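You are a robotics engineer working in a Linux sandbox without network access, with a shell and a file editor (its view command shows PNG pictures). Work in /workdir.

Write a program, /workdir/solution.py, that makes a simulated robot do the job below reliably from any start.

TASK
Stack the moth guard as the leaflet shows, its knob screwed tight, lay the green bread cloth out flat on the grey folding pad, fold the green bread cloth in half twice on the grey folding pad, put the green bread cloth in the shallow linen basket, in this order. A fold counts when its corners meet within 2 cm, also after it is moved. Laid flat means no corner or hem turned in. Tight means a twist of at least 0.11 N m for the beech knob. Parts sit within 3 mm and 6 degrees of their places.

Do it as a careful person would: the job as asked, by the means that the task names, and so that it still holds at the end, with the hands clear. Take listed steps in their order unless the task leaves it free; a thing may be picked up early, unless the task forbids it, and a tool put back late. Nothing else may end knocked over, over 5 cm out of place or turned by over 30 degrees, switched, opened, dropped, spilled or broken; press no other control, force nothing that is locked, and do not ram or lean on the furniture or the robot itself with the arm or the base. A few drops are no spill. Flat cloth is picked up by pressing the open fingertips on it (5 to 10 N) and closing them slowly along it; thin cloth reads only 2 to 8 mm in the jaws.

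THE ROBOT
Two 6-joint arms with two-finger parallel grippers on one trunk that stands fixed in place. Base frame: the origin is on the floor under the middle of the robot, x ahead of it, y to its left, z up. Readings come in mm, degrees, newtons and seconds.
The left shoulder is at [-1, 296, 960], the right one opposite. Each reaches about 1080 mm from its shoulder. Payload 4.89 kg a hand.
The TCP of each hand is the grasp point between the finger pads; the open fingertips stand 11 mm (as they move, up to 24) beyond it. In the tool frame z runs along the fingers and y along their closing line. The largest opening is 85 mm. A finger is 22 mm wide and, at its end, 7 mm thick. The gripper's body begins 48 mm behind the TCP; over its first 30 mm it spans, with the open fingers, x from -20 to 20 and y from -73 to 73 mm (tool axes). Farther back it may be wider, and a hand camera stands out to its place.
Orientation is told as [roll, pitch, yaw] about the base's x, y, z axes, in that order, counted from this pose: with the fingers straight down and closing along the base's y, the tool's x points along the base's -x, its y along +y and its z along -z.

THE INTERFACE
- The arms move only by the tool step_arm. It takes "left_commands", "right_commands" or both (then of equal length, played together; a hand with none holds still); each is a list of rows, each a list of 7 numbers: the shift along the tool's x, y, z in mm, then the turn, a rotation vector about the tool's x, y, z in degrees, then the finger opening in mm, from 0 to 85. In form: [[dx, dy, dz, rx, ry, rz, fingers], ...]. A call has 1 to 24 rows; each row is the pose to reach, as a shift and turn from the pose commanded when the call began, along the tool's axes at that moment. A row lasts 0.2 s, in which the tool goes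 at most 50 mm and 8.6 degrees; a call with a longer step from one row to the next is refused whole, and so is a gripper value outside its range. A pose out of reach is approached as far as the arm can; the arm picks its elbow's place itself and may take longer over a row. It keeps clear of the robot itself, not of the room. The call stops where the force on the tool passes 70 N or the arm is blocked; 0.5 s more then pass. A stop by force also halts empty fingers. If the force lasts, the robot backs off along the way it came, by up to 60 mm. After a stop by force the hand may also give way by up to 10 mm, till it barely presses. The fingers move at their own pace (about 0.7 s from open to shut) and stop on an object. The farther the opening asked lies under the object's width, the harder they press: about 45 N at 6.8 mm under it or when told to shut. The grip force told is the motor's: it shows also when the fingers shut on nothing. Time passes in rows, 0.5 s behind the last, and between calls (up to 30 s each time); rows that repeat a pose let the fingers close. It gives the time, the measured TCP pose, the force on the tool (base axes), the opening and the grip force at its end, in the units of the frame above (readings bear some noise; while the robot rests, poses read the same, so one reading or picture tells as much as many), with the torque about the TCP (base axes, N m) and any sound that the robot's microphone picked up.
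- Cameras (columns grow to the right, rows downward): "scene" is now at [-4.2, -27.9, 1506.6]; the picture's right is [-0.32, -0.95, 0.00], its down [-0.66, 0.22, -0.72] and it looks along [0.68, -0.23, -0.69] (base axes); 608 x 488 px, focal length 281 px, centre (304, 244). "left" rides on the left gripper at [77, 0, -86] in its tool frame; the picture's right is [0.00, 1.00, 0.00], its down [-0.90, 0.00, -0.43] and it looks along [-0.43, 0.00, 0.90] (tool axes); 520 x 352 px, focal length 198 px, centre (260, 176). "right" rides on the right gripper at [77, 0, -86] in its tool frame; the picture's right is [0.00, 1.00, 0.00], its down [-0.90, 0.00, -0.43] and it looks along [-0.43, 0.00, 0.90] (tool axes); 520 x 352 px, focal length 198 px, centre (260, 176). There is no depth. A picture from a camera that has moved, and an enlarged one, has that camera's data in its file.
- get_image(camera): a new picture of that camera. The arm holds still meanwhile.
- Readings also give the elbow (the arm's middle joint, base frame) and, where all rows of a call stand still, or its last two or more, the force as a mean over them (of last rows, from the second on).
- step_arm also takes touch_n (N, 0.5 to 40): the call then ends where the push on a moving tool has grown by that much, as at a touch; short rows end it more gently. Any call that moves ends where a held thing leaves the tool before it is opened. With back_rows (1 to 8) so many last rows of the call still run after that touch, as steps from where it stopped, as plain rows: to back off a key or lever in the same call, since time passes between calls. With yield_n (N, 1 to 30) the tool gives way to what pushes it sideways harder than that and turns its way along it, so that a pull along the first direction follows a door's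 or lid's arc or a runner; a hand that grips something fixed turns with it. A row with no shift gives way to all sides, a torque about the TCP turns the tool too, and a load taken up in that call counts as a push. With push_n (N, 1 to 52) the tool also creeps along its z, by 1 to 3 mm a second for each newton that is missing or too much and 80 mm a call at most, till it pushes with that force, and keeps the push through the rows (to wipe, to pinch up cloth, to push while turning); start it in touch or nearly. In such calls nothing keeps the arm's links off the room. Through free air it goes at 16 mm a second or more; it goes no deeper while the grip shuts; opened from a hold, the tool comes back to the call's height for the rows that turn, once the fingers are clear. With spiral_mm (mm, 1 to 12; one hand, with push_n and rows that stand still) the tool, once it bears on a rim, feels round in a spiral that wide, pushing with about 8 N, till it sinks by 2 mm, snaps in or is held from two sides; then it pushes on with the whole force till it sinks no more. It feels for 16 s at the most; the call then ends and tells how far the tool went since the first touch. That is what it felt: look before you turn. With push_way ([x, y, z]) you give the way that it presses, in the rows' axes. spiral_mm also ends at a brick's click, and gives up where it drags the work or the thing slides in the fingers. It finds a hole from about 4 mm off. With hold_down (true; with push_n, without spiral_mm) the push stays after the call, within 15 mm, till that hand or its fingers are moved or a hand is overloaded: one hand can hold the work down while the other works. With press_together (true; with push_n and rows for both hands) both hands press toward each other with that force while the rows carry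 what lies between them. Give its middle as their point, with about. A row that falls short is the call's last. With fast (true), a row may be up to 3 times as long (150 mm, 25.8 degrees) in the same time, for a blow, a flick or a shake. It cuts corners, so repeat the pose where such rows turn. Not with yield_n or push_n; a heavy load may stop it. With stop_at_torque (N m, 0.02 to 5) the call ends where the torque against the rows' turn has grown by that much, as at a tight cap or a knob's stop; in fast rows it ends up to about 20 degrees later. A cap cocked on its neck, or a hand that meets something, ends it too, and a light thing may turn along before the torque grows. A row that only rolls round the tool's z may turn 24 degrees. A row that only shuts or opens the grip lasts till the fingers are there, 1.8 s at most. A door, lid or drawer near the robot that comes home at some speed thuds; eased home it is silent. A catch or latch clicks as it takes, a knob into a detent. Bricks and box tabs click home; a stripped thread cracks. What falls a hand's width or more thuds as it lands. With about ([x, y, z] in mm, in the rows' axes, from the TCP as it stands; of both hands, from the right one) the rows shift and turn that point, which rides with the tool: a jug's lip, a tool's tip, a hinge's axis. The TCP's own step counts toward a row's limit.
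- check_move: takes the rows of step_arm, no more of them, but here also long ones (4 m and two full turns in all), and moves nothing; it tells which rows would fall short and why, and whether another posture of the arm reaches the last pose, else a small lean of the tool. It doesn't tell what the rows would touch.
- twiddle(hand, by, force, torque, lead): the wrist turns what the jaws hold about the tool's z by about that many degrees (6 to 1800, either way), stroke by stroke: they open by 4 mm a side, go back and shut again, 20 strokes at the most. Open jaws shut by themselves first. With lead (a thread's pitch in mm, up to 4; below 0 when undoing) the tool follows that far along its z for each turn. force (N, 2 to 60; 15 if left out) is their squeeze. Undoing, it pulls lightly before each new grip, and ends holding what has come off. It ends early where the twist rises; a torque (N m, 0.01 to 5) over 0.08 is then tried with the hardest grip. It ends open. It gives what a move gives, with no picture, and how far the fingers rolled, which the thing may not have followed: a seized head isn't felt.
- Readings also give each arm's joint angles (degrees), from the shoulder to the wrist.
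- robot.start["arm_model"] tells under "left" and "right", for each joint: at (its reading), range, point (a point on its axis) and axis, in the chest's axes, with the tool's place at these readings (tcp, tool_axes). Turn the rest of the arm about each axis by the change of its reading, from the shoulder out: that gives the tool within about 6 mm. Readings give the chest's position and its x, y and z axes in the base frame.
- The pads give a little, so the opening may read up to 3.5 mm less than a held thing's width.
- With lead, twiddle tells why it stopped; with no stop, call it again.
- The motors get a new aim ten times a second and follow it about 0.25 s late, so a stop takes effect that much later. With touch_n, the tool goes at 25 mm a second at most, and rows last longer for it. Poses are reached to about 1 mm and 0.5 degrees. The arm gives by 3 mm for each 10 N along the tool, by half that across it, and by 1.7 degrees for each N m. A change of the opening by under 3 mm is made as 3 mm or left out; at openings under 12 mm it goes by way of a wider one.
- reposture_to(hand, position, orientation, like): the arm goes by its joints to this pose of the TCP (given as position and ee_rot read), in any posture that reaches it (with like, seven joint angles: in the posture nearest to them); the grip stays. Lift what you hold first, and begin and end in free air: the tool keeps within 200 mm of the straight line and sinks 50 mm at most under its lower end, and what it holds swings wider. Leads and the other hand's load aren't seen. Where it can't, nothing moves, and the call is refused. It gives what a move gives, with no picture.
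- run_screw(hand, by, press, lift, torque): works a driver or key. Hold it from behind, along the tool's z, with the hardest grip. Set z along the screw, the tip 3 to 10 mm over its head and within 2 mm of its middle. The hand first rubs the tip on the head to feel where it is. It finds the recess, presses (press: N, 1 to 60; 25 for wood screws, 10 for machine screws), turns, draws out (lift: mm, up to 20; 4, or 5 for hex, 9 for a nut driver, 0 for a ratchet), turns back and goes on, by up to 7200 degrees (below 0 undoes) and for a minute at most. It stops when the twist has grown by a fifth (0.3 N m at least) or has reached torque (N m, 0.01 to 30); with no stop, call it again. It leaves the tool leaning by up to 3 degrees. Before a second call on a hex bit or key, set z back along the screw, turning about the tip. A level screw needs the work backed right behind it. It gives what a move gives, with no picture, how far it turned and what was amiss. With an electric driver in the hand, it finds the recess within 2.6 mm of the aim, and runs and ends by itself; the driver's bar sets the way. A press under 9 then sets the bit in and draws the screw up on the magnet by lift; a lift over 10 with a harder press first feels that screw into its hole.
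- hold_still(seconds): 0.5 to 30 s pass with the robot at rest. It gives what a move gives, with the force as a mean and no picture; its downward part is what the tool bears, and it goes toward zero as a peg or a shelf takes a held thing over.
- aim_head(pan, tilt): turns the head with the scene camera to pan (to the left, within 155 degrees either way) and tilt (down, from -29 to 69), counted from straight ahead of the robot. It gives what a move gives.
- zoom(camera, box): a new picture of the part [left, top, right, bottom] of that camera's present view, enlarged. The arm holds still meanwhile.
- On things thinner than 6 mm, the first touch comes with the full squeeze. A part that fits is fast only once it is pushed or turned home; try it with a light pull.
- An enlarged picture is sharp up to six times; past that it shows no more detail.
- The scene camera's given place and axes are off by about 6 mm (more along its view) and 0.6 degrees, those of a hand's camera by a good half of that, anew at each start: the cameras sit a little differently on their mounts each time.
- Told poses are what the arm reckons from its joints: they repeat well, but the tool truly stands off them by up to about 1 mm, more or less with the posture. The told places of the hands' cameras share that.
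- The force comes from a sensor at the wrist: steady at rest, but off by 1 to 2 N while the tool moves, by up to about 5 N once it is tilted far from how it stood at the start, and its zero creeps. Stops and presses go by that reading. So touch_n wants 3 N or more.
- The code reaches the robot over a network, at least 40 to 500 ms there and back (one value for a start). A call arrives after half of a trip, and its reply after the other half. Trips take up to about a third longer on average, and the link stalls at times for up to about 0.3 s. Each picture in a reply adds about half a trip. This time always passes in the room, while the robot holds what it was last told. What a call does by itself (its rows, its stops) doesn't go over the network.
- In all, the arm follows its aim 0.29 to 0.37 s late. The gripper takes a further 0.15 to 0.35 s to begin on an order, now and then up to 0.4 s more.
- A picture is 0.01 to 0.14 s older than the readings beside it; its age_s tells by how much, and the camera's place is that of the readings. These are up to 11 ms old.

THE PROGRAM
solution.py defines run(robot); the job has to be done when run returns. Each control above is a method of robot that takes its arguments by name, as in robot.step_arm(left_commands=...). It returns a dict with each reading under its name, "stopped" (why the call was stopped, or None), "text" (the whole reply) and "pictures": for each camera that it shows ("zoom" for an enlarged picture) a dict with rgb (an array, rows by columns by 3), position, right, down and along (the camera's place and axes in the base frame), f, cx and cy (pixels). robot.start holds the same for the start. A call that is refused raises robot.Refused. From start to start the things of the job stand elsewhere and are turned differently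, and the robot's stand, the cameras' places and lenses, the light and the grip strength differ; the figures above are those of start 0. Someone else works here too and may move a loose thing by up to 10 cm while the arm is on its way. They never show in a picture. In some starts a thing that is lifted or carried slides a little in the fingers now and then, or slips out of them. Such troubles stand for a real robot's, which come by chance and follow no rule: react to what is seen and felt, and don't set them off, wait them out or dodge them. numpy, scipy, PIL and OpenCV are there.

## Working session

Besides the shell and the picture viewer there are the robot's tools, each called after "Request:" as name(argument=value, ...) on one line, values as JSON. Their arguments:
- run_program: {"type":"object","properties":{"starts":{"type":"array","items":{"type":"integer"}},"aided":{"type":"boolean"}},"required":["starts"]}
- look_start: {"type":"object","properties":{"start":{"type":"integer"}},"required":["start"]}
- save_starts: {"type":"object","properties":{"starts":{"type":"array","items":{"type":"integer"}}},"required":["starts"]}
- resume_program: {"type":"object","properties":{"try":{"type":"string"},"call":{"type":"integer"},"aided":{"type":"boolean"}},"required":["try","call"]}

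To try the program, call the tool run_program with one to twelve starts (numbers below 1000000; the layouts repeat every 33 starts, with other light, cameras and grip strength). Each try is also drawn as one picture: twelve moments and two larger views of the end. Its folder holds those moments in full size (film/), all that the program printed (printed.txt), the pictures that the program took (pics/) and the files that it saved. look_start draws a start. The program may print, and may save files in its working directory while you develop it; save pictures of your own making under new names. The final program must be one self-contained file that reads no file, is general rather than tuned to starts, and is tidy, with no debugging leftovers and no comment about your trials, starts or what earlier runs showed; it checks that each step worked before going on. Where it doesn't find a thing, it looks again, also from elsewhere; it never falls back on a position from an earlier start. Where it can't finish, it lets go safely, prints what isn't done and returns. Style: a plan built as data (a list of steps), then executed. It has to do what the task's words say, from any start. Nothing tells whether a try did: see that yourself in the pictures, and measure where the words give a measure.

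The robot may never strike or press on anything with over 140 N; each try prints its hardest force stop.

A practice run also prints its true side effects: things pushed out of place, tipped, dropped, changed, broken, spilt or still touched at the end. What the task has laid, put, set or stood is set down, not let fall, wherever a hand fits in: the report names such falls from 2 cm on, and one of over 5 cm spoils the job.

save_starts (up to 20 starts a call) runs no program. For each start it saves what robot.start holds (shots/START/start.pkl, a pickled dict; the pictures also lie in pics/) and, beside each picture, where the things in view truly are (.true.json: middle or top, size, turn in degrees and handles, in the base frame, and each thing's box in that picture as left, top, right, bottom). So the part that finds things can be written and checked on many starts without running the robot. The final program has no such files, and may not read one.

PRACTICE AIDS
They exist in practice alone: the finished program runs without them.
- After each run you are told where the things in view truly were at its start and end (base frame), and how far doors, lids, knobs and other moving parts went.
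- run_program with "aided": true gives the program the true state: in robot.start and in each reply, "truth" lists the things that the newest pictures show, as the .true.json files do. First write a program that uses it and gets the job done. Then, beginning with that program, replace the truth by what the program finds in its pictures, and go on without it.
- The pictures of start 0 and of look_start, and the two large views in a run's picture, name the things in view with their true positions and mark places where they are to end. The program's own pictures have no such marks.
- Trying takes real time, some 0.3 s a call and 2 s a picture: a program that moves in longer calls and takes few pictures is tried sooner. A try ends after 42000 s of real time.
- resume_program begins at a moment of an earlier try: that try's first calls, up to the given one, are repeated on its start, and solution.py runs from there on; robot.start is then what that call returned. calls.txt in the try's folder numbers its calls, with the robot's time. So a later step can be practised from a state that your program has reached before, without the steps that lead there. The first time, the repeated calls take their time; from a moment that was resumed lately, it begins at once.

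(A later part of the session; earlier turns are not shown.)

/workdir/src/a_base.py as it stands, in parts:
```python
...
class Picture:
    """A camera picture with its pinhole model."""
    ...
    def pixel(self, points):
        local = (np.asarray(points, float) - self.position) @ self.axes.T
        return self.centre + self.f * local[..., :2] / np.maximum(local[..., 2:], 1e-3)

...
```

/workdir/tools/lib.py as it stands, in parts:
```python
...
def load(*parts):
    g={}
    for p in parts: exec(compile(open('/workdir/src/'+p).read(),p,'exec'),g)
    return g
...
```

View /workdir/runs/058_start860/film.png

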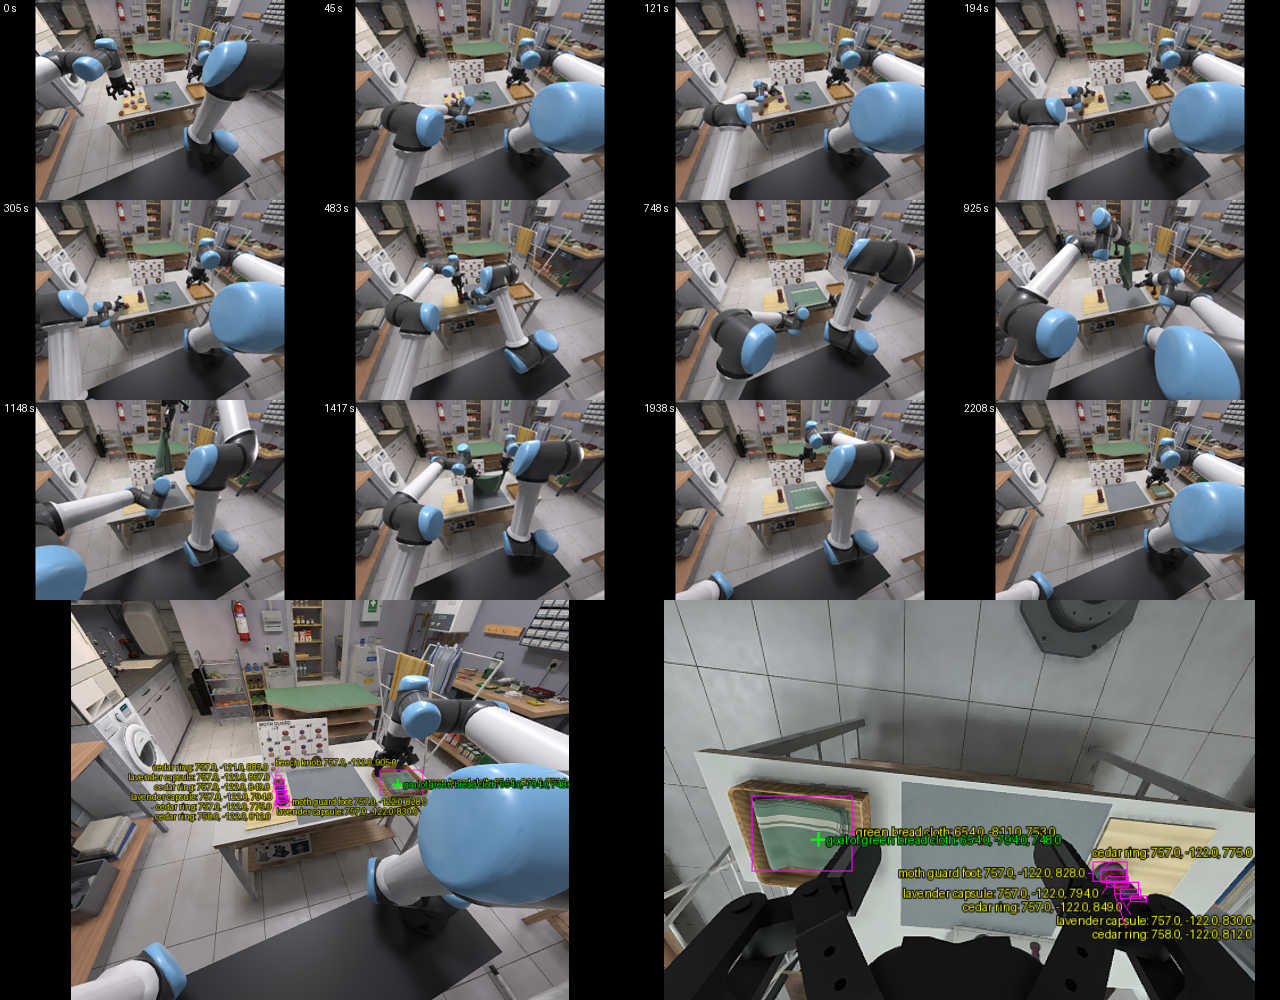

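```bash
cd /workdir && cp solution.py keep_058.py; ls runs/058_start869 runs/058_start869/pics | head -30; grep -n "left the tool" runs/058_start869/calls.txt | cut -c1-300; cat src/e_guard.py
```

```text
runs/058_start869:
calls.txt
film
film.png
pics
printed.txt
solution.py

runs/058_start869/pics:
000_left.json
000_left.png
000_right.json
000_right.png
000_scene.json
000_scene.png
003_left.json
003_left.png
005_right.json
005_right.png
007_left.json
007_left.png
008_right.json
008_right.png
011_left.json
011_left.png
012_right.json
012_right.png
014_left.json
014_left.png
015_right.json


# ---------------------------------------------------------------- the moth guard

Kind = namedtuple("Kind", "name colour radius height")
FOOT = Kind("foot", "grey", 32.4, 14.7)
RING = Kind("cedar ring", "red", 24.1, 13.1)
CAPSULE = Kind("lavender capsule", "purple", 20.1, 21.0)
KNOB = Kind("beech knob", None, 14.2, 23.5)
KNOB_PROFILE = np.array([(-11.75, 10.3), (-6.5, 10.3), (-3.5, 14.2), (9.0, 13.4), (11.75, 11.5)])
KNOB_TIPPED = 72
Part = namedtuple("Part", "kind centre score")


class Guard:
    """Builds the moth guard with the left hand. The kinds give proportions; the scale is measured."""

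    LEANING = [(yaw, -50, 0) for yaw in range(50, 250, 5)]
    BOARD = 9.0
    PITCH = 1.0
    TWIST = 0.2

    def __init__(self, room, order):
        self.room, self.body = room, room.body
        self.length = FOOT.height + sum(kind.height for kind in order) + 0.4 * KNOB.height
        self.scale = None
        self.rod = self.base = self.top = None
        self.stacked, self.loose, self.parked, self.spots, self.tried = [], [], [], [], []
        self.grip = None
        self.capped = False

    @property
    def tip(self):
        return self.base + self.scale * self.length

    def circles(self, picture, kind, near, within, cell, slack=0.08):
        scales = (0.88, 1.24) if self.scale is None else (self.scale * (1 - slack), self.scale * (1 + slack))
        return round_things(picture, near, within, cell, [kind.radius * s for s in scales], kind.colour)

    def scan(self, shift=(0, 0)):
        """Looks over the table beside the pad for the rod and the loose parts; gives the picture."""
        room = self.room
        middle = room.pad.at(shift[0] - 40, room.pad.half + 125 + shift[1], self.BOARD + 11)
        picture = room.view("left", middle, 420, 235)
        if self.scale is None:
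            sizes = [radius / kind.radius for kind in (RING, CAPSULE)
                     for score, _, radius in self.circles(picture, kind, middle, 240, 1.0) if score > 0.55]
            if not sizes:
                raise Miss("the parts of the moth guard are not in sight")
            self.scale = float(np.median(sizes))
            self.base = room.z + self.BOARD
            self.top = self.base + self.scale * FOOT.height
        if shift == (0, 0) or self.rod is None:
            self.find_stack(picture, middle)
        self.loose = []
        for kind in (RING, CAPSULE, KNOB):
            for score, centre, _ in self.circles(picture, kind, middle, 290, 1.4):
                taken = any(norm(centre - other.centre) < self.scale * other.kind.radius + 12 for other in self.loose)
                behind = room.pad.local(centre)[0] > room.pad.half - 40 and room.pad.local(centre)[1] < 330
                if score > (0.36 if kind is KNOB else 0.45) and not (taken or behind or self.on_stack(picture, centre)):
                    self.loose.append(Part(kind, centre, score))
        self.list_posts()
        return picture

    def find_stack(self, picture, middle):
        """The rod stands where the foot and the topmost part are seen one above the other."""
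        feet = tops = self.circles(picture, FOOT, at_height(middle, self.base + 11), 250, 1.4)
        if self.stacked:
            tops = self.circles(picture, self.stacked[-1], at_height(middle, self.top - 3), 250, 1.4, 0.04)
            tops.append((0.2 + sum(score for score, centre, _ in tops if norm((centre - self.rod)[:2]) < 9), self.rod, 0))
        totals = [score + sum(foot[0] for foot in feet if norm((foot[1] - centre)[:2]) < 20) for score, centre, _ in tops]
        if max(totals, default=0) < 0.6:
            raise Miss("the foot of the moth guard is not in sight")
        self.rod = at_height(tops[np.argmax(totals)][1], 0)

    def on_stack(self, picture, centre):
        sight = (centre - picture.position) / (centre - picture.position)[2]
        return any(norm((centre + (z - centre[2]) * sight - self.rod)[:2]) < 31 * self.scale
                   for z in np.linspace(self.base, self.top, 12))

    def list_posts(self, without=None):
        self.room.posts["guard"] = [(*self.rod[:2], self.base + FOOT.height * self.scale, FOOT.radius * self.scale),
                                    (*self.rod[:2], self.top, RING.radius * self.scale), (*self.rod[:2], self.tip, 5)]
        self.room.posts["parts"] = [
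            (*part.centre[:2], self.room.z + self.BOARD + part.kind.height * self.scale, part.kind.radius * self.scale)
            for part in self.loose + self.parked
            if part.score > 0.45 and (without is None or norm((part.centre - without)[:2]) > 20)]

    def search(self, kind):
        """Yields places where a loose part of a kind seems to lie, looking farther round as needed."""
        for shift in ((0, 0), (-40, -300), (200, 150), (-60, 200), (170, -140), (-40, -480)):
            self.scan(shift)
            found = [part for part in self.loose if part.kind is kind]
            if kind is not KNOB:
                middle = np.mean([part.centre for part in self.loose if part.score > 0.45] + [self.rod], 0)
                found.sort(key=lambda part: norm((part.centre - middle)[:2]) if not self.stacked else part.centre[0])
            found.sort(key=lambda part: (part.score < 0.58) + sum(norm(part.centre - p) < 20 for p in self.tried))
            for part in found[:3]:
                self.tried.append(part.centre)
                self.list_posts(without=part.centre)
                yield at_height(part.centre, self.room.z + self.BOARD)
        raise Miss(f"no loose {kind.name} is in sight")

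    def grip_pose(self, kind, bottom, yaw, lean, rise):
        """The pose at which the lowest corners of the pads are beside a part's axis, so far above its bottom."""
        axes = tool_axes(yaw, lean)
        corner = np.array([11 * np.sign(lean), 0, finger_length(2 * kind.radius * self.scale)])
        inset = 11 * np.clip(1 - abs(lean) / 45, 0, 1) * np.sign(lean) * heading(yaw)
        return bottom + rise * UP - axes @ corner - inset, axes

    def easiest(self, kind, bottom, options, ignore=(), hand="left"):
        """Of some (yaw, lean, drawback), the yaw and lean that come down to a part best, and how easy that is."""
        room, rated = self.room, []
        for yaw, lean, drawback in options:
            poses = [self.grip_pose(kind, bottom, yaw, lean, rise) for rise in np.linspace(2, room.z + 205 - bottom[2], 5)]
            ease = room.ease(hand, poses, 2 * kind.radius * self.scale + 14, ignore)
            merit = min(ease, 7) - drawback - room.twist(hand, poses[0]) / 120 - abs(lean) / 40 + random.random()
            rated.append((merit, yaw, lean, ease))
        return max(rated)[1:]

    def look_at(self, kind, bottom, yaw, lean):
        """A picture of a part from as near as the open hand may come."""
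        room, reach = self.room, self.body.reach["left"]
        poses = [self.grip_pose(kind, bottom, yaw + turned, lean, rise)
                 for turned in (0, 20, -20, 45, -45) for rise in range(60, 230, 40)]
        poses = [(reach.nearest(p, axes, 8), axes) for p, axes in poses]
        room.hop("left", *max(poses, key=lambda pose: min(6, room.clearance("left", *pose, 85), 6 + 5 * reach.margin(*pose))), 85)
        return self.body.look("left", bottom + 12 * UP, kind.radius * self.scale + 26)

    def close_look(self, kind, bottom, yaw, lean):
        """The middle of a part's underside, and the way uphill if it lies across the board's edge."""
        picture, radius = self.look_at(kind, bottom, yaw, lean), kind.radius * self.scale
        found = self.circles(picture, kind, bottom + (kind.height * self.scale - 2) * UP, 20, 0.5, 0.11)
        if not found or found[0][0] < 0.45:
            raise Miss(f"the {kind.name} is not where it was")
        plan = Plan(picture, at_height(found[0][1], self.room.z + self.BOARD), radius + 20)
        offsets = plan.xy - found[0][1][:2]
        apart = np.linalg.norm(offsets, axis=-1)
        band = plan.seen & (apart > radius + 8) & (apart < radius + 20)
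        for other in self.room.posts["parts"] + self.room.posts["guard"][:1]:
            band &= np.linalg.norm(plan.xy - other[:2], axis=-1) > other[3] + 12
        yellow = blurred(tint(plan.rgb, "yellow"), 1.5)
        pale, deep = np.percentile(yellow[band], (15, 90))
        board = band & (yellow > (pale + deep) / 2)
        tilted = deep - pale > 0.13 and board.sum() < 0.58 * band.sum()
        return at_height(found[0][1], plan.z), bearing(offsets[board].mean(0)) if tilted else None

    def grasp(self, kind, bottom, yaw, lean, rise, feel=True, hand="left"):
        """Lowers the open fingers round a part, feeling for what it lies on, and shuts them; gives that height."""
        body, width = self.body, 2 * kind.radius * self.scale
        p, axes = self.grip_pose(kind, bottom, yaw, lean, 0)
        above = p + (kind.height * self.scale + 12) * UP
        body.travel({hand: [(at_height(p, body.aim[hand][0][2]), axes, None), (None, None, width + 14), (above, None, None)]})
        if feel:
            body.travel({hand: [(p + 5 * UP, None, None)] + [(p - z * UP, None, None) for z in range(-3, 18, 2)]},
                        touch_n=3)
            spread = (finger_length(width) - finger_length(width + 14)) * math.cos(math.radians(lean))
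            felt = body.pose(hand)[0][2] - p[2] + spread
            if felt > 4.5:
                raise Miss(f"a finger came down on something beside the {kind.name}")
            p, bottom = p + felt * UP, bottom + felt * UP
        if body.go(hand, p + rise * UP, axes, touch_n=None if feel else 4)["stopped"]:
            raise Miss(f"a finger came down on the {kind.name}")
        body.go(hand, opening=0)
        if not 0.72 * width < body.width(hand) < width + 5:
            raise Miss(f"the {kind.name} is not in the jaws")
        self.grip = kind, lean, rise
        self.parked = [part for part in self.parked if norm(part.centre - bottom) > 25]
        return bottom

    @property
    def knob_yaw(self):
        return bearing(self.rod - self.body.reach["left"].base) + 75

    def from_above(self, bottom, ignore=()):
        """How easily a place is reached with the fingers straight down, also once the stack has its full height."""
        room = copy.copy(self.room)
        room.posts = {**room.posts, "stack": [(*self.rod[:2], self.tip, RING.radius * self.scale)]}
        return room.ease("left", [(bottom + z * UP, tool_axes(self.knob_yaw + turned))
                                  for turned in (0, 45, 90) for z in (24, 225)], 50, ignore)

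    def set_down(self, hand, turns=range(0, 360, 30)):
        """Puts the held part on a level, free spot that the left hand reaches with its fingers straight down.
        The hand's yaw is one of some turns from the left arm's way to that spot."""
        room, body, (kind, lean, rise), rated = self.room, self.body, self.grip, []
        for spot in self.spots + [room.pad.at(x, y) for x in (-175, -120, -60, 0) for y in (175, 120, 60, 0)]:
            free = min(self.from_above(spot), room.clearance("left", spot + 24 * UP, FINGERS_DOWN, 0) - 22)
            for yaw in bearing(spot - body.reach["left"].base) + np.array(turns):
                poses = [self.grip_pose(kind, spot, yaw, lean, z) for z in (rise, 100, 200)]
                merit = min(25, free) + 3 * min(6, room.ease(hand, poses, 70)) - room.twist(hand, poses[0]) / 120
                rated.append((merit - norm(spot - body.aim[hand][0]) / 100, spot, poses[0]))
        _, spot, (p, axes) = max(rated, key=lambda option: option[0])
        room.hop(hand, p + 22 * UP, axes)
        body.go(hand, p - 8 * UP, touch_n=3, pace=2)
        body.go(hand, opening=min(85, body.width(hand) + 16))
        self.grip = None
        self.parked.append(Part(kind, spot, 1))
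        room.park("right")
        return spot

    def shift(self, kind, bottom, along=None, tipped=0):
        """Moves a part to a free spot, gripping it across a bearing if there is room; the right hand fetches what
        is too far for the left. A knob that lies tipped toward that bearing is set upright on the way, or else
        laid so that it can be."""
        def righted(yaw, lean):
            return lean + tipped * math.cos(math.radians(yaw - (along or 0)))
        options = [(yaw, lean, (0 if along is None else abs(wrap(yaw - along, 180)) / 10) + 9 * (abs(righted(yaw, lean)) > 49))
                   for yaw in (along or 0) + np.arange(0, 360, 180 if tipped else 15) for lean in range(-45, 46, 15)]
        for hand in HANDS:
            yaw, lean, _ = self.easiest(kind, bottom, options, hand=hand)
            above = self.grip_pose(kind, bottom, yaw, lean, 52)
            if self.body.reach[hand].margin(*above) > -5:
                break
            self.room.park(hand)
        else:
            raise Miss(f"the {kind.name} is out of reach")
        rise = 2 if tipped else 0.3 * kind.height * self.scale - 2
        self.room.hop(hand, *above, 2 * kind.radius * self.scale + 14)
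        self.grasp(kind, bottom, yaw, lean, rise, kind is KNOB, hand)
        if abs(righted(yaw, lean)) > 49:
            return self.set_down(hand, (-90, 90))
        self.grip = kind, righted(yaw, lean), rise
        return self.set_down(hand)

    def take(self, kind):
        """Grips a loose ring or capsule, once it lies level and free."""
        bottom = next(self.search(kind))
        for moved in (False, True):
            yaw, lean, ease = self.easiest(kind, bottom, self.LEANING)
            bottom, uphill = self.close_look(kind, bottom, yaw, lean)
            if moved or uphill is None and ease > -3:
                break
            bottom = self.shift(kind, bottom, uphill)
        self.spots.append(self.grasp(kind, bottom, yaw, lean, 0.5 * kind.height * self.scale - 5))
        if not self.stacked:
            self.scale = (self.body.width("left") + 1.6) / (2 * kind.radius)

    def stand_knob(self):
        """The place of the knob, once it stands upright where the hand can take it from above."""
        for bottom in self.search(KNOB):
            for moves in range(5):
                yaw, lean, _ = self.easiest(KNOB, bottom, self.LEANING)
                picture = self.look_at(KNOB, bottom, yaw, lean)
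                score, middle, axis = turned_thing(picture, bottom + 11 * UP, KNOB_PROFILE * self.scale, KNOB_TIPPED)
                light = sample(log_colours(picture.rgb, 3)[0], picture.pixel(middle + [(0, 0, 12), (0, 8, 12)]))
                bottom = at_height(middle, bottom[2])
                if score < 0.51:
                    break
                if axis[2] < 0.9:
                    bottom = self.shift(KNOB, bottom + 4 * heading(bearing(axis)), bearing(axis), KNOB_TIPPED)
                elif light[0] < light[1] - 0.4:
                    bottom = self.shift(KNOB, bottom, yaw, 90)
                elif not moves and self.from_above(bottom, ["parts"]) < 8:
                    bottom = self.shift(KNOB, bottom)
                else:
                    self.tried.pop()
                    return bottom

    def sight_rod(self, poses):
        """Measures the rod's place from some poses of the hand."""
        pictures = []
        for p, axes in poses:
            self.room.hop("left", self.body.reach["left"].nearest(p, axes), axes, height=0 if pictures else 225)
            pictures.append(self.body.look("left", at_height(self.rod, self.tip - 10), 32))
        if self.capped:
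            face = at_height(self.rod, self.top + 0.8 * KNOB.height * self.scale)
            seen = [circle[1] for picture in pictures for circle in self.circles(picture, KNOB, face, 14, 0.4)[:1]]
            if len(seen) < 2:
                raise Miss("the knob is not where it was")
            self.rod = at_height(np.mean(seen, 0), 0)
            return
        if self.tip - self.top < 17:
            rod, plainness = rod_stub(pictures, at_height(self.rod, self.top + 6))
        else:
            rod, plainness = upright_rod(pictures, self.rod, (max(self.top + 2, self.tip - 45), self.tip - 5), 3 * self.scale)
        if plainness < 0.12:
            raise Miss("the rod is not where it was")
        self.rod = at_height(rod, 0)

    def ring_on_top(self):
        picture = self.scan()
        pixels = picture.pixel([at_height(self.rod, self.top + 10) + 12 * heading(way) for way in range(0, 360, 20)])
        return np.median(sample(tint(picture.rgb, "red") - tint(picture.rgb, "purple"), pixels)) > 0.23

    def stack(self, kind):
        """Gets a ring or capsule onto the stack. One that has slipped from the jaws may be there already."""
        if not self.grip or self.ring_on_top() != (kind is RING):
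            self.grip = None
            self.take(kind)
            self.top = self.thread()
        self.grip = None
        self.stacked.append(kind)
        self.top += kind.height * self.scale
        self.list_posts()

    def thread(self):
        """Carries the held part down the rod; gives the height of its seat."""
        body, (kind, lean, rise) = self.body, self.grip
        height = kind.height * self.scale
        yaw = self.easiest(kind, at_height(self.rod, self.top), self.LEANING, ["guard"])[0]
        p, axes = self.grip_pose(kind, at_height(self.rod, self.tip + 14), yaw, lean, rise)
        self.sight_rod([(p + 50 * heading(yaw) + side * heading(yaw + 90), axes) for side in (38, -38)])
        for _ in range(3):
            p = self.grip_pose(kind, at_height(self.rod, self.tip), yaw, lean, rise)[0]
            face = at_height(self.rod, self.tip + height - 1.5) + body.pose("left")[0] - p
            found = self.circles(body.look("left", face, 36), kind, face, 14, 0.4)
            if not found or found[0][0] < 0.3:
                raise Miss(f"the {kind.name} has turned in the jaws")
            p = p + face - found[0][1]
            body.travel({"left": [(p + 14 * UP, axes, None), (p + 7 * UP, None, None)]})
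            depth = self.tip - self.top
            downs = [*np.arange(-5, 8, 2.0), *np.linspace(9, depth - 6, 5), *np.arange(depth - 4, depth + 13, 2.0)]
            body.travel({"left": [(p - down * UP, None, None) for down in downs]}, touch_n=4)
            if p[2] - body.pose("left")[0][2] > 10:
                break
            body.go("left", p + 14 * UP)
            self.sight_rod([(p + 14 * UP + 50 * heading(yaw) + side * heading(yaw + 90), axes) for side in (30, -45)])
        else:
            raise Miss(f"the {kind.name} does not go onto the rod")
        if p[2] - body.pose("left")[0][2] < depth - 5:
            body.go("left", p - (depth + 10) * UP, touch_n=12, yield_n=2, pace=6)
        seat = self.tip - p[2] + body.pose("left")[0][2]
        if not -6 < seat - self.top < 8:
            raise Miss(f"the {kind.name} has not come to rest on the stack")
        body.go("left", opening=2 * RING.radius * self.scale + 16)
        body.go("left", body.aim["left"][0] + 22 * UP + 25 * heading(yaw))
        return np.clip(seat, self.top - 3, self.top + 3)

    def make_room(self):
        """Takes the left hand out of the right arm's way, with what it holds."""
        self.room.hop("left", self.room.berth("left"), tool_axes(self.knob_yaw))

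    def hold_foot(self):
        """The right hand takes hold of the foot, so that it does not turn along with the knob."""
        room, body = self.room, self.body

        def pose(yaw, back=0):
            p, axes = self.grip_pose(FOOT, at_height(self.rod, self.base) - 6 * heading(yaw), yaw, 49, 2.5)
            return p + back * (UP - heading(yaw)), axes
        yaw = max(range(-30, 91, 5), key=lambda y: min(
            15, room.ease("right", [pose(y), pose(y, 50)], 85, ["guard"])) - abs(y - 45) / 20)
        self.make_room()
        room.hop("right", *pose(yaw, 55), 85)
        if body.go("right", pose(yaw)[0], touch_n=4, pace=10)["stopped"]:
            if norm(body.pose("right")[0] - pose(yaw)[0]) > 6:
                raise Miss("the right hand met something on its way to the foot")
            body.go("right", pose(yaw)[0] + 3 * UP)
        body.go("right", opening=0)
        if abs(body.width("right") - 2 * FOOT.radius * self.scale) > 9:
            raise Miss("the foot is not in the right hand's jaws")

    def roll(self, degrees, pitch=0.0, opening=None, **options):
        """Turns the left hand about its upright axis; with an opening, it lets go for the turn and shuts after it."""
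        p, axes = self.body.aim["left"]
        angles = np.linspace(0, degrees, math.ceil(abs(degrees) / 23) + 1)
        rows = [(p + angle / 360 * pitch * UP, turn(UP, angle) @ axes, opening or 0) for angle in angles]
        return self.body.play({"left": rows + [(*rows[-1][:2], 0)] if opening else rows[1:]}, **options)

    def set_knob(self):
        """Centres the knob in the jaws by two grips across each other and sets it on the rod."""
        room, body = self.room, self.body
        rise, width = 0.25 * KNOB.height * self.scale, 2 * KNOB.radius * self.scale
        bottom, yaw = self.stand_knob(), self.knob_yaw
        room.hop("left", *self.grip_pose(KNOB, bottom, yaw + 90, 0, 50), width + 14)
        self.grasp(KNOB, bottom, yaw + 90, 0, rise)
        self.roll(-90, opening=width + 18)
        if abs(body.width("left") - width) > 3:
            raise Miss("the knob is not upright in the jaws")
        p = self.over_rod()
        body.go("left", p - 24 * UP)
        if not body.go("left", p - 42 * UP, touch_n=4, pace=1)["stopped"]:
            raise Miss("the knob has missed the rod")

    def over_rod(self):
        """Gives the left hand's place for a knob 40 mm above its seat, once the right hand holds the foot
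        and has slid it within the left one's reach."""
        body, yaw = self.body, self.knob_yaw
        p, axes = self.grip_pose(KNOB, at_height(self.rod, self.top + 40), yaw, 0, 0.25 * KNOB.height * self.scale)
        self.sight_rod([(p, tool_axes(yaw + turned)) for turned in (80, 0)])
        self.hold_foot()
        nearer = body.reach["left"].nearest(p, axes) - p
        if norm(nearer) > 1:
            body.go("right", body.aim["right"][0] + nearer, pace=3)
            self.rod = self.rod + nearer
        self.sight_rod([(p + nearer, tool_axes(yaw + turned)) for turned in (0, 80)])
        return at_height(self.rod, p[2])

    def tighten(self, slack):
        """Turns the knob on in small steps; tells whether the wrist comes to feel the full twist beyond its slack reading."""
        return any(self.roll(-6)["left_moment"][2] - slack > self.TWIST for _ in range(14))

    def screw_knob(self):
        """Runs the knob down the thread, tightens it and feels that it sits on the stack."""
        body, width = self.body, 2 * KNOB.radius * self.scale
        if self.capped:
            self.scan()
            body.go("left", self.over_rod() - 36 * UP)
            body.go("left", opening=0)
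        else:
            self.set_knob()
        lowest = self.grip_pose(KNOB, at_height(self.rod, self.top), 0, 0, 3.5)[0][2]
        slack = body.state["left_moment"][2]
        for _ in range(18):
            stroke = max(10, 165 + body.state["left_joint angles"][6])
            snug = self.roll(-stroke, self.PITCH * (body.aim["left"][0][2] > lowest), stop_at_torque=0.07)["stopped"]
            self.roll(165 - body.state["left_joint angles"][6], opening=width + 9)
            self.capped = abs(body.width("left") - width) < 3
            if not self.capped:
                raise Miss("the knob has come off the rod")
            if snug and self.tighten(slack):
                break
        else:
            raise Miss("the knob does not get tight")
        crown = at_height(self.rod, self.top + KNOB.height * self.scale + finger_length(0))
        body.travel({"left": [(None, None, width + 9), (crown + 12 * UP, None, None), (None, None, 0)]})
        body.go("left", crown - 6 * UP, touch_n=3, pace=1.5)
        if abs(body.pose("left")[0][2] - crown[2]) > 4.5:
            raise Miss("the knob does not sit on the stack")
        self.top = self.tip + 0.6 * KNOB.height * self.scale
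        self.loose = self.parked = []
        self.list_posts()
        self.let_go()

    def let_go(self):
        """Sets down what the left hand holds, frees the foot and takes both hands away."""
        room, body = self.room, self.body
        if body.opening["left"] == 0 and (self.capped or not self.grip or body.width("left") < 8):
            body.go("left", opening=min(85, body.width("left") + 16))
        p, axes = body.aim["right"]
        if p[2] < room.z + 300:
            self.make_room()
            body.travel({"right": [(None, None, 85), (p + 12 * UP - 70 * axes[:, 2], None, None)]}, pace=14)
        room.park("right")
        if body.opening["left"] == 0:
            self.set_down("left")
        room.park("left")
```

```bash
cd /workdir && grep -n -i -E "stopped|left the" runs/058_start869/calls.txt | cut -c1-200 | tail -12; sed -n '1,3p' runs/058_start869/calls.txt | cut -c1-300; cat runs/058_start869/pics/003_left.json | head -c 600; cat tools/mont.py
```

```text
1 2.9 s step_arm
2 4.8 s step_arm
3 5.2 s get_image
{"position": [467.3, 552.9, 1163.7], "right": [0.9386, -0.3451, -0.0015], "down": [-0.3106, -0.8463, 0.4328], "along": [-0.1506, -0.4057, -0.9015], "f": 197.8, "cx": 260.0, "cy": 176.0, "age_s": 0.017}import sys,glob,cv2,numpy as np,os
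# mont.py cols width files...
cols=int(sys.argv[1]); w=int(sys.argv[2]); fs=sys.argv[3:]
ims=[]
h=int(w*0.8)
for f in fs:
    im=cv2.imread(f); s=min(w/im.shape[1],h/im.shape[0]); im=cv2.resize(im,None,fx=s,fy=s,interpolation=cv2.INTER_AREA)
    o=np.zeros((h,w,3),np.uint8); o[:im.shape[0],:im.shape[1]]=im[:h,:w]
    t=os.path.basename(f)[:-4]
    cv2.putText(o,t,(3,14),0,0.45,(0,0,0),3); cv2.putText(o,t,(3,14),0,0.45,(0,255,255),1)
    ims.append(o)
while len(ims)%cols: ims.append(ims[0]*0)
cv2.imwrite('/workdir/view/a.png',np.vstack([np.hstack(ims[i:i+cols]) for i in range(0,len(ims),cols)]))
```

```bash
cd /workdir && python3 - <<'E'
import glob,json
fs=sorted(glob.glob('runs/058_start869/pics/*.json'))
for f in fs:
    n=int(f.split('/')[-1][:3])
    if 175<n<260:
        j=json.load(open(f)); print(f.split('/')[-1][:-5],[round(v) for v in j['position']],round(j['f']),end=' | ')
E
ls runs/058_start869/film
```

```text
176_zoom [771, 55, 1061] 999 | 178_zoom [847, 48, 1061] 995 | 179_zoom [847, 48, 1061] 556 | 186_zoom [800, 39, 1184] 271 | 188_zoom [653, 178, 946] 550 | 198_zoom [818, 145, 947] 553 | 205_zoom [741, 33, 1055] 961 | 207_zoom [813, 59, 1055] 967 | 208_zoom [812, 59, 1055] 566 | 215_zoom [798, 40, 1184] 272 | 217_zoom [840, 84, 946] 609 | 223_zoom [730, 16, 1061] 995 | 225_zoom [792, 60, 1060] 995 | 226_zoom [791, 60, 1061] 557 | 233_zoom [799, 41, 1184] 271 | 235_zoom [918, 63, 945] 548 | 246_zoom [837, 149, 946] 547 | 253_zoom [779, 56, 1056] 967 | 255_zoom [854, 43, 1055] 961 | 256_zoom [854, 43, 1055] 565 | 00_0s.png
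01_38s.png
02_79s.png
03_125s.png
04_183s.png
05_260s.png
06_373s.png
07_524s.png
08_728s.png
09_858s.png
10_1004s.png
11_1130s.png
```

```bash
cd /workdir && python3 - <<'E'
import glob,json
fs=sorted(glob.glob('runs/058_start869/pics/*.json'))
for f in fs:
    n=int(f.split('/')[-1][:3])
    if 256<n<310:
        j=json.load(open(f)); print(f.split('/')[-1][:-5],[round(v) for v in j['position']],round(j['f']),end=' | ')
E
sed -n 262,285p runs/058_start869/calls.txt | tr '\n' ';'
```

```text
262_zoom [800, 41, 1184] 273 | 264_zoom [666, -111, 948] 710 | 275_zoom [822, 150, 948] 709 | 287_zoom [800, 40, 1184] 271 | 289_zoom [656, -64, 948] 709 | 294_zoom [855, -214, 987] 849 | 296_zoom [819, -219, 988] 849 | 298_zoom [739, -199, 1177] 271 | 300_zoom [813, -275, 987] 1050 | 305_zoom [811, -272, 988] 980 | 309_zoom [789, -227, 987] 849 | 262 623.5 s step_arm;263 627.9 s step_arm;264 632.2 s step_arm;265 632.6 s zoom;266 637.2 s step_arm;267 637.6 s zoom;268 640.3 s step_arm;269 640.7 s zoom;270 643.8 s step_arm;271 644.2 s zoom;272 651.5 s step_arm;273 657.3 s step_arm;274 657.6 s zoom;275 660.7 s step_arm;276 661.1 s zoom;277 664.1 s step_arm;278 664.5 s zoom;279 667.7 s step_arm;280 668.1 s zoom;281 671.5 s step_arm;282 671.8 s zoom;283 674.9 s step_arm;284 675.2 s zoom;285 680.1 s step_arm;
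```

```bash
cd /workdir && rm -f view/a.png; cd runs/058_start869/pics; ls *.png | awk -F_ '$1>256 && $1<345' | tr '\n' ' '; python3 ../../../tools/mont.py 5 260 $(ls *.png | awk -F_ '$1>256' | head -15)
```

```text
262_zoom.png 264_zoom.png 275_zoom.png 287_zoom.png 289_zoom.png 294_zoom.png 296_zoom.png 298_zoom.png 300_zoom.png 305_zoom.png 309_zoom.png 311_zoom.png 313_zoom.png 315_zoom.png 319_zoom.png 321_zoom.png 323_zoom.png 325_zoom.png 327_zoom.png 329_zoom.png 334_zoom.png 337_zoom.png 339_zoom.png 342_zoom.png 344_zoom.png 
```

View /workdir/view/a.png

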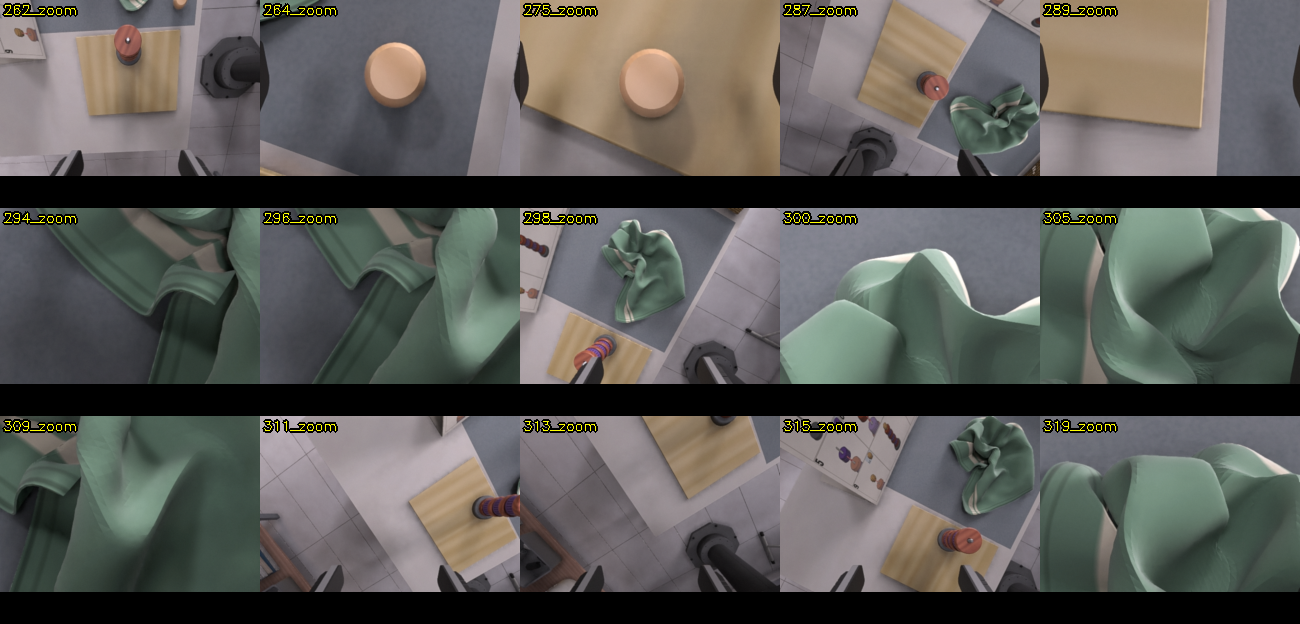

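```bash
cd /workdir && cat tools/lib.py; cat > tools/ends.py <<'E'
import sys,json; sys.path.insert(0,'tools')
from lib import *
g=load('a_base.py','c_see.py','d_outline.py'); globals().update(g)
T={858:[[635,-674,752],[633,-681,754],[630,-673,748],[634,-672,749]],
859:[[728,-600,752],[712,-606,750],[714,-607,756],[711,-609,752]],
860:[[589,-706,752],[581,-716,749],[587,-720,766],[588,-719,754]],
861:[[688,-559,745],[691,-560,748],[694,-557,748],[693,-569,749]],
862:[[683,-669,737],[698,-659,738],[682,-668,739],[689,-668,742]],
863:[[765,-460,759],[764,-458,757],[770,-468,766],[772,-460,759]],
864:[[738,-635,737],[736,-637,742],[738,-632,744],[741,-639,751]],
866:[[710,-483,743],[704,-493,744],[703,-494,745],[702,-489,742]]}
def P(f):
    j=json.load(open(f[:-4]+'.json')); j['rgb']=cv2.imread(f)[...,::-1]; return Picture(j)
rows=[]
for s,c in T.items():
    fs=sorted(glob.glob(f'runs/058_start{s}/pics/*.png'),key=lambda f:int(f.split('/')[-1].split('_')[0]))
    print(s,[f.split('/')[-1] for f in fs[-6:]])
    col=[]
    for f in (fs[-4],fs[-1]):
        im=cv2.imread(f)
        if f==fs[-1]:
            for q in P(f).pixel(np.array(c,float)): cv2.circle(im,tuple(q.round().astype(int)),2,(0,0,255),-1)
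        col.append(cv2.resize(im,(400,271),interpolation=cv2.INTER_AREA))
    rows.append(np.hstack(col))
cv2.imwrite('view/a.png',np.vstack([np.hstack(rows[i:i+2]) for i in range(0,8,2)]))
E
rm -f view/a.png; python3 tools/ends.py
```

```text
import json,glob,os,sys,pickle
import numpy as np, cv2
def load(*parts):
    g={}
    for p in parts: exec(compile(open('/workdir/src/'+p).read(),p,'exec'),g)
    return g
def pic(g,f):
    m=json.load(open(f[:-4]+'.json')); m['rgb']=cv2.imread(f)[...,::-1]
    p=g['Picture'](m); p.meta=m
    if m.get('offset') is not None:
        st=m['state']; h=m['hand']; ax=g['Rotation'].from_euler('xyz',st[h+'_ee_rot'],degrees=True).as_matrix()@g['FINGERS_DOWN']
        p.position=p.position+ax@m['offset']; p.hide_hand(np.array(st[h+'_position']),ax,st[h+'_grip_width'])
    return p
def tile(ims,cols,out='/workdir/view/a.png',scale=1):
    ims=[i if i.ndim==3 else np.dstack([i]*3) for i in ims]
    h=max(i.shape[0] for i in ims); w=max(i.shape[1] for i in ims)
    ims=[np.pad(i,((0,h-i.shape[0]),(0,w-i.shape[1]),(0,0))) for i in ims]
    while len(ims)%cols: ims.append(ims[0]*0)
    im=np.vstack([np.hstack(ims[i:i+cols]) for i in range(0,len(ims),cols)]).astype(np.uint8)
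    if scale!=1: im=cv2.resize(im,None,fx=scale,fy=scale,interpolation=cv2.INTER_AREA)
    cv2.imwrite(out,im[...,::-1])
def label(im,t,y=14):
    cv2.putText(im,t,(3,y),0,0.45,(0,0,0),3); cv2.putText(im,t,(3,y),0,0.45,(255,255,0),1); return im
def things(s):
    T={}
    for c in ['scene','left','right']:
        for x in json.load(open(f'/workdir/shots/{s%33}/pics/000_{c}.true.json'))['things']:
            T[(x['name'],tuple(x.get('centre',x.get('top'))))]=x
    o={}
    for k,x in T.items(): o.setdefault(k[0],[]).append(x)
    return o
858 ['568_zoom.png', '570_right.png', '572_zoom.png', '574_zoom.png', '585_right.png', '592_zoom.png']
859 ['442_zoom.png', '444_right.png', '446_zoom.png', '449_zoom.png', '460_right.png', '467_zoom.png']
860 ['1090_zoom.png', '1093_right.png', '1095_zoom.png', '1097_zoom.png', '1108_right.png', '1114_zoom.png']
861 ['538_zoom.png', '540_right.png', '542_zoom.png', '544_zoom.png', '555_right.png', '562_zoom.png']
862 ['731_zoom.png', '733_right.png', '735_zoom.png', '738_zoom.png', '749_right.png', '755_zoom.png']
863 ['583_zoom.png', '585_right.png', '587_zoom.png', '589_zoom.png', '601_right.png', '607_zoom.png']
864 ['1072_zoom.png', '1074_right.png', '1076_zoom.png', '1078_zoom.png', '1089_right.png', '1096_zoom.png']
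866 ['424_zoom.png', '426_right.png', '428_zoom.png', '430_zoom.png', '442_right.png', '448_zoom.png']
```

View /workdir/view/a.png

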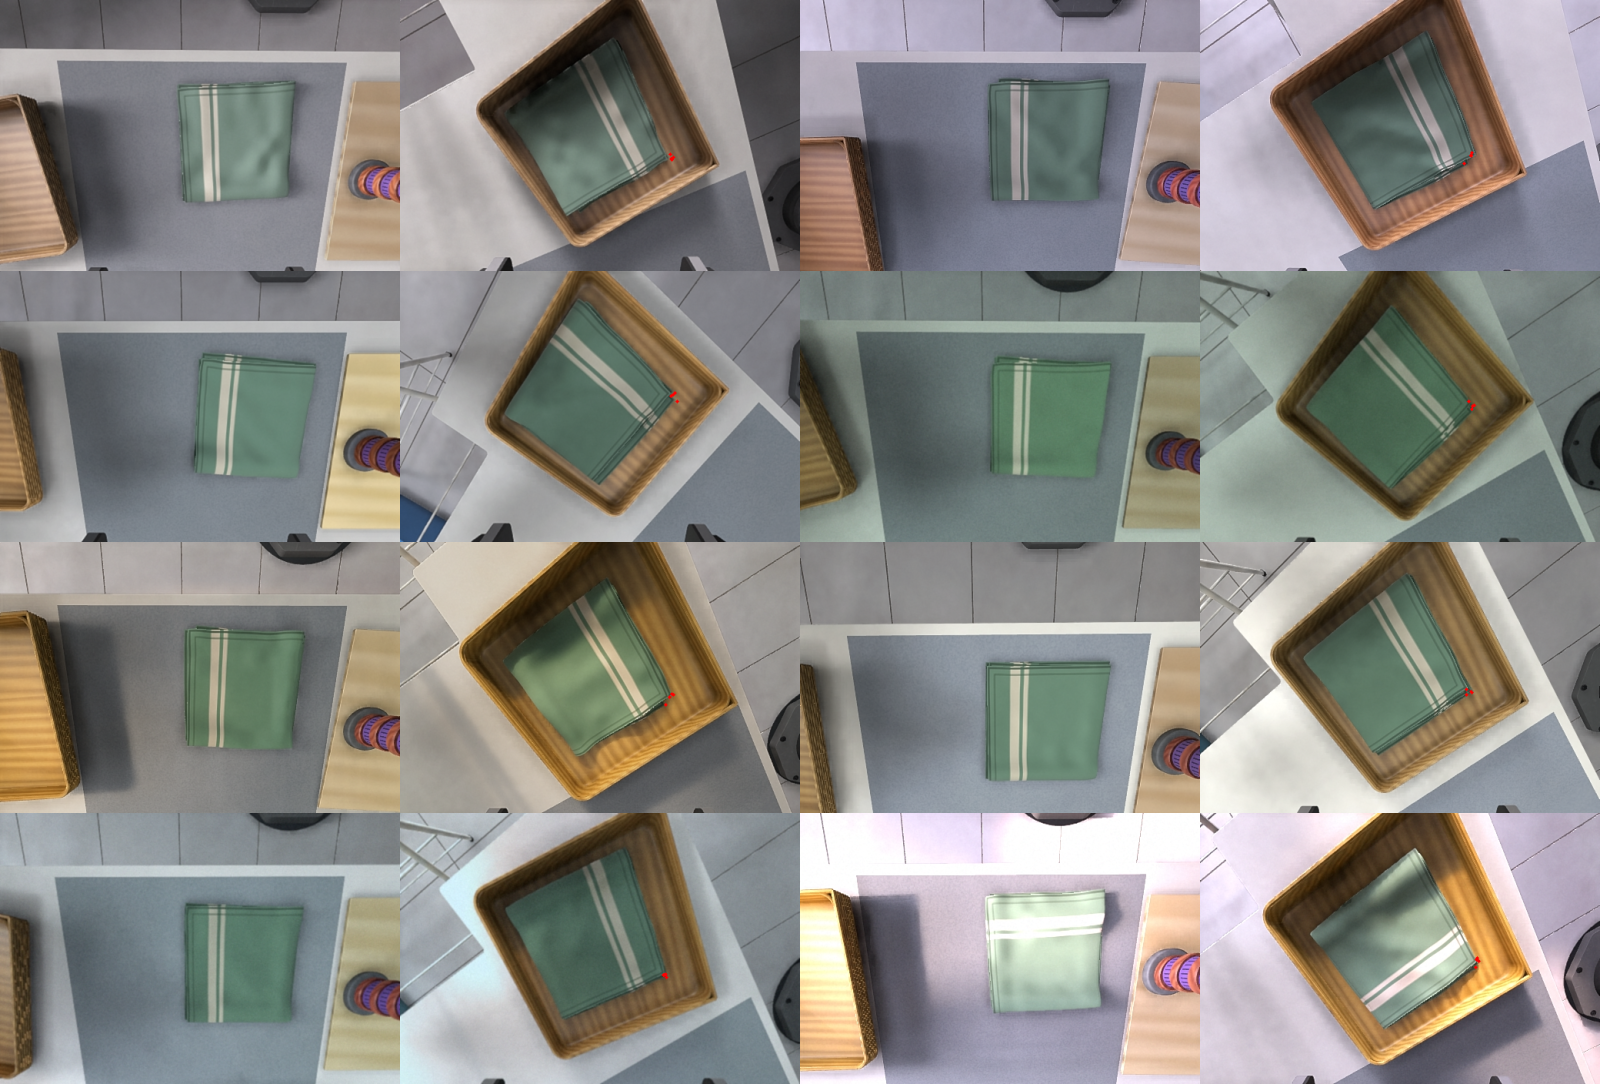

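```bash
cd /workdir && cat > tools/ls.py <<'E'
import glob,json,sys
d,lo,hi=sys.argv[1],int(sys.argv[2]),int(sys.argv[3])
d='runs/'+d.replace('_','_start')
for f in sorted(glob.glob(d+'/pics/*.json'),key=lambda f:int(f.split('/')[-1].split('_')[0])):
    n=int(f.split('/')[-1].split('_')[0])
    if lo<=n<=hi:
        j=json.load(open(f)); print(n,*[round(v) for v in j['position']],end='|')
E
python3 tools/ls.py 058_861 240 450; echo; python3 tools/ls.py 058_868 130 290
```

```text
240 713 5 1032|242 813 0 1031|289 731 -214 1192|291 730 -216 1193|299 680 111 1067|301 437 -91 1066|303 529 46 1066|307 681 111 1066|309 437 -90 1066|311 529 46 1066|319 427 -155 1067|321 575 -432 1066|323 460 -315 1067|331 680 110 1066|333 436 -92 1066|335 529 46 1066|343 733 -216 1192|345 733 -216 1192|352 -2 -12 1504|362 734 -215 1190|364 732 -214 1192|366 750 -544 1192|368 749 -544 1193|370 679 -41 1190|372 678 -40 1190|381 733 -215 1190|383 732 -215 1190|390 682 110 1066|392 438 -91 1067|394 530 46 1066|398 683 111 1066|400 438 -91 1066|402 530 46 1067|409 424 -155 1069|411 575 -432 1067|413 459 -316 1068|421 682 110 1066|423 438 -91 1067|425 530 46 1066|432 735 -214 1192|435 734 -215 1192|442 -2 -12 1504|
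132 755 -10 1060|134 810 44 1061|135 810 44 1061|142 782 30 1170|144 604 46 939|151 771 16 1055|153 840 48 1054|154 840 48 1054|160 776 18 1055|162 844 50 1055|163 844 50 1055|168 777 18 1055|170 845 50 1054|171 845 50 1054|177 778 17 1055|179 844 50 1055|187 781 34 1171|189 690 -39 938|196 812 -114 1055|198 757 -61 1055|199 757 -61 1055|207 780 36 1170|210 889 69 939|217 784 32 1060|219 859 45 1060|220 859 46 1060|227 779 29 1172|229 622 54 939|239 631 52 939|246 823 47 1055|248 868 33 1056|249 868 33 1056|254 830 43 1055|256 868 34 1054|257 868 34 1055|263 831 43 1055|265 868 33 1055|266 868 33 1055|271 830 42 1055|273 867 33 1055|280 780 34 1171|282 700 -46 939|288 810 -116 1055|290 756 -62 1056|
```

```bash
cd /workdir; rm -f view/a.png; A=runs/058_start861/pics; B=runs/058_start868/pics; python3 tools/mont.py 5 300 $A/352*.png $A/362*.png $A/364*.png $A/381*.png $A/383*.png $B/151*.png $B/153*.png $B/154*.png $B/163*.png $B/199*.png $B/246*.png $B/248*.png $B/249*.png $B/257*.png $B/291*.png
```

```text
(no output)
```

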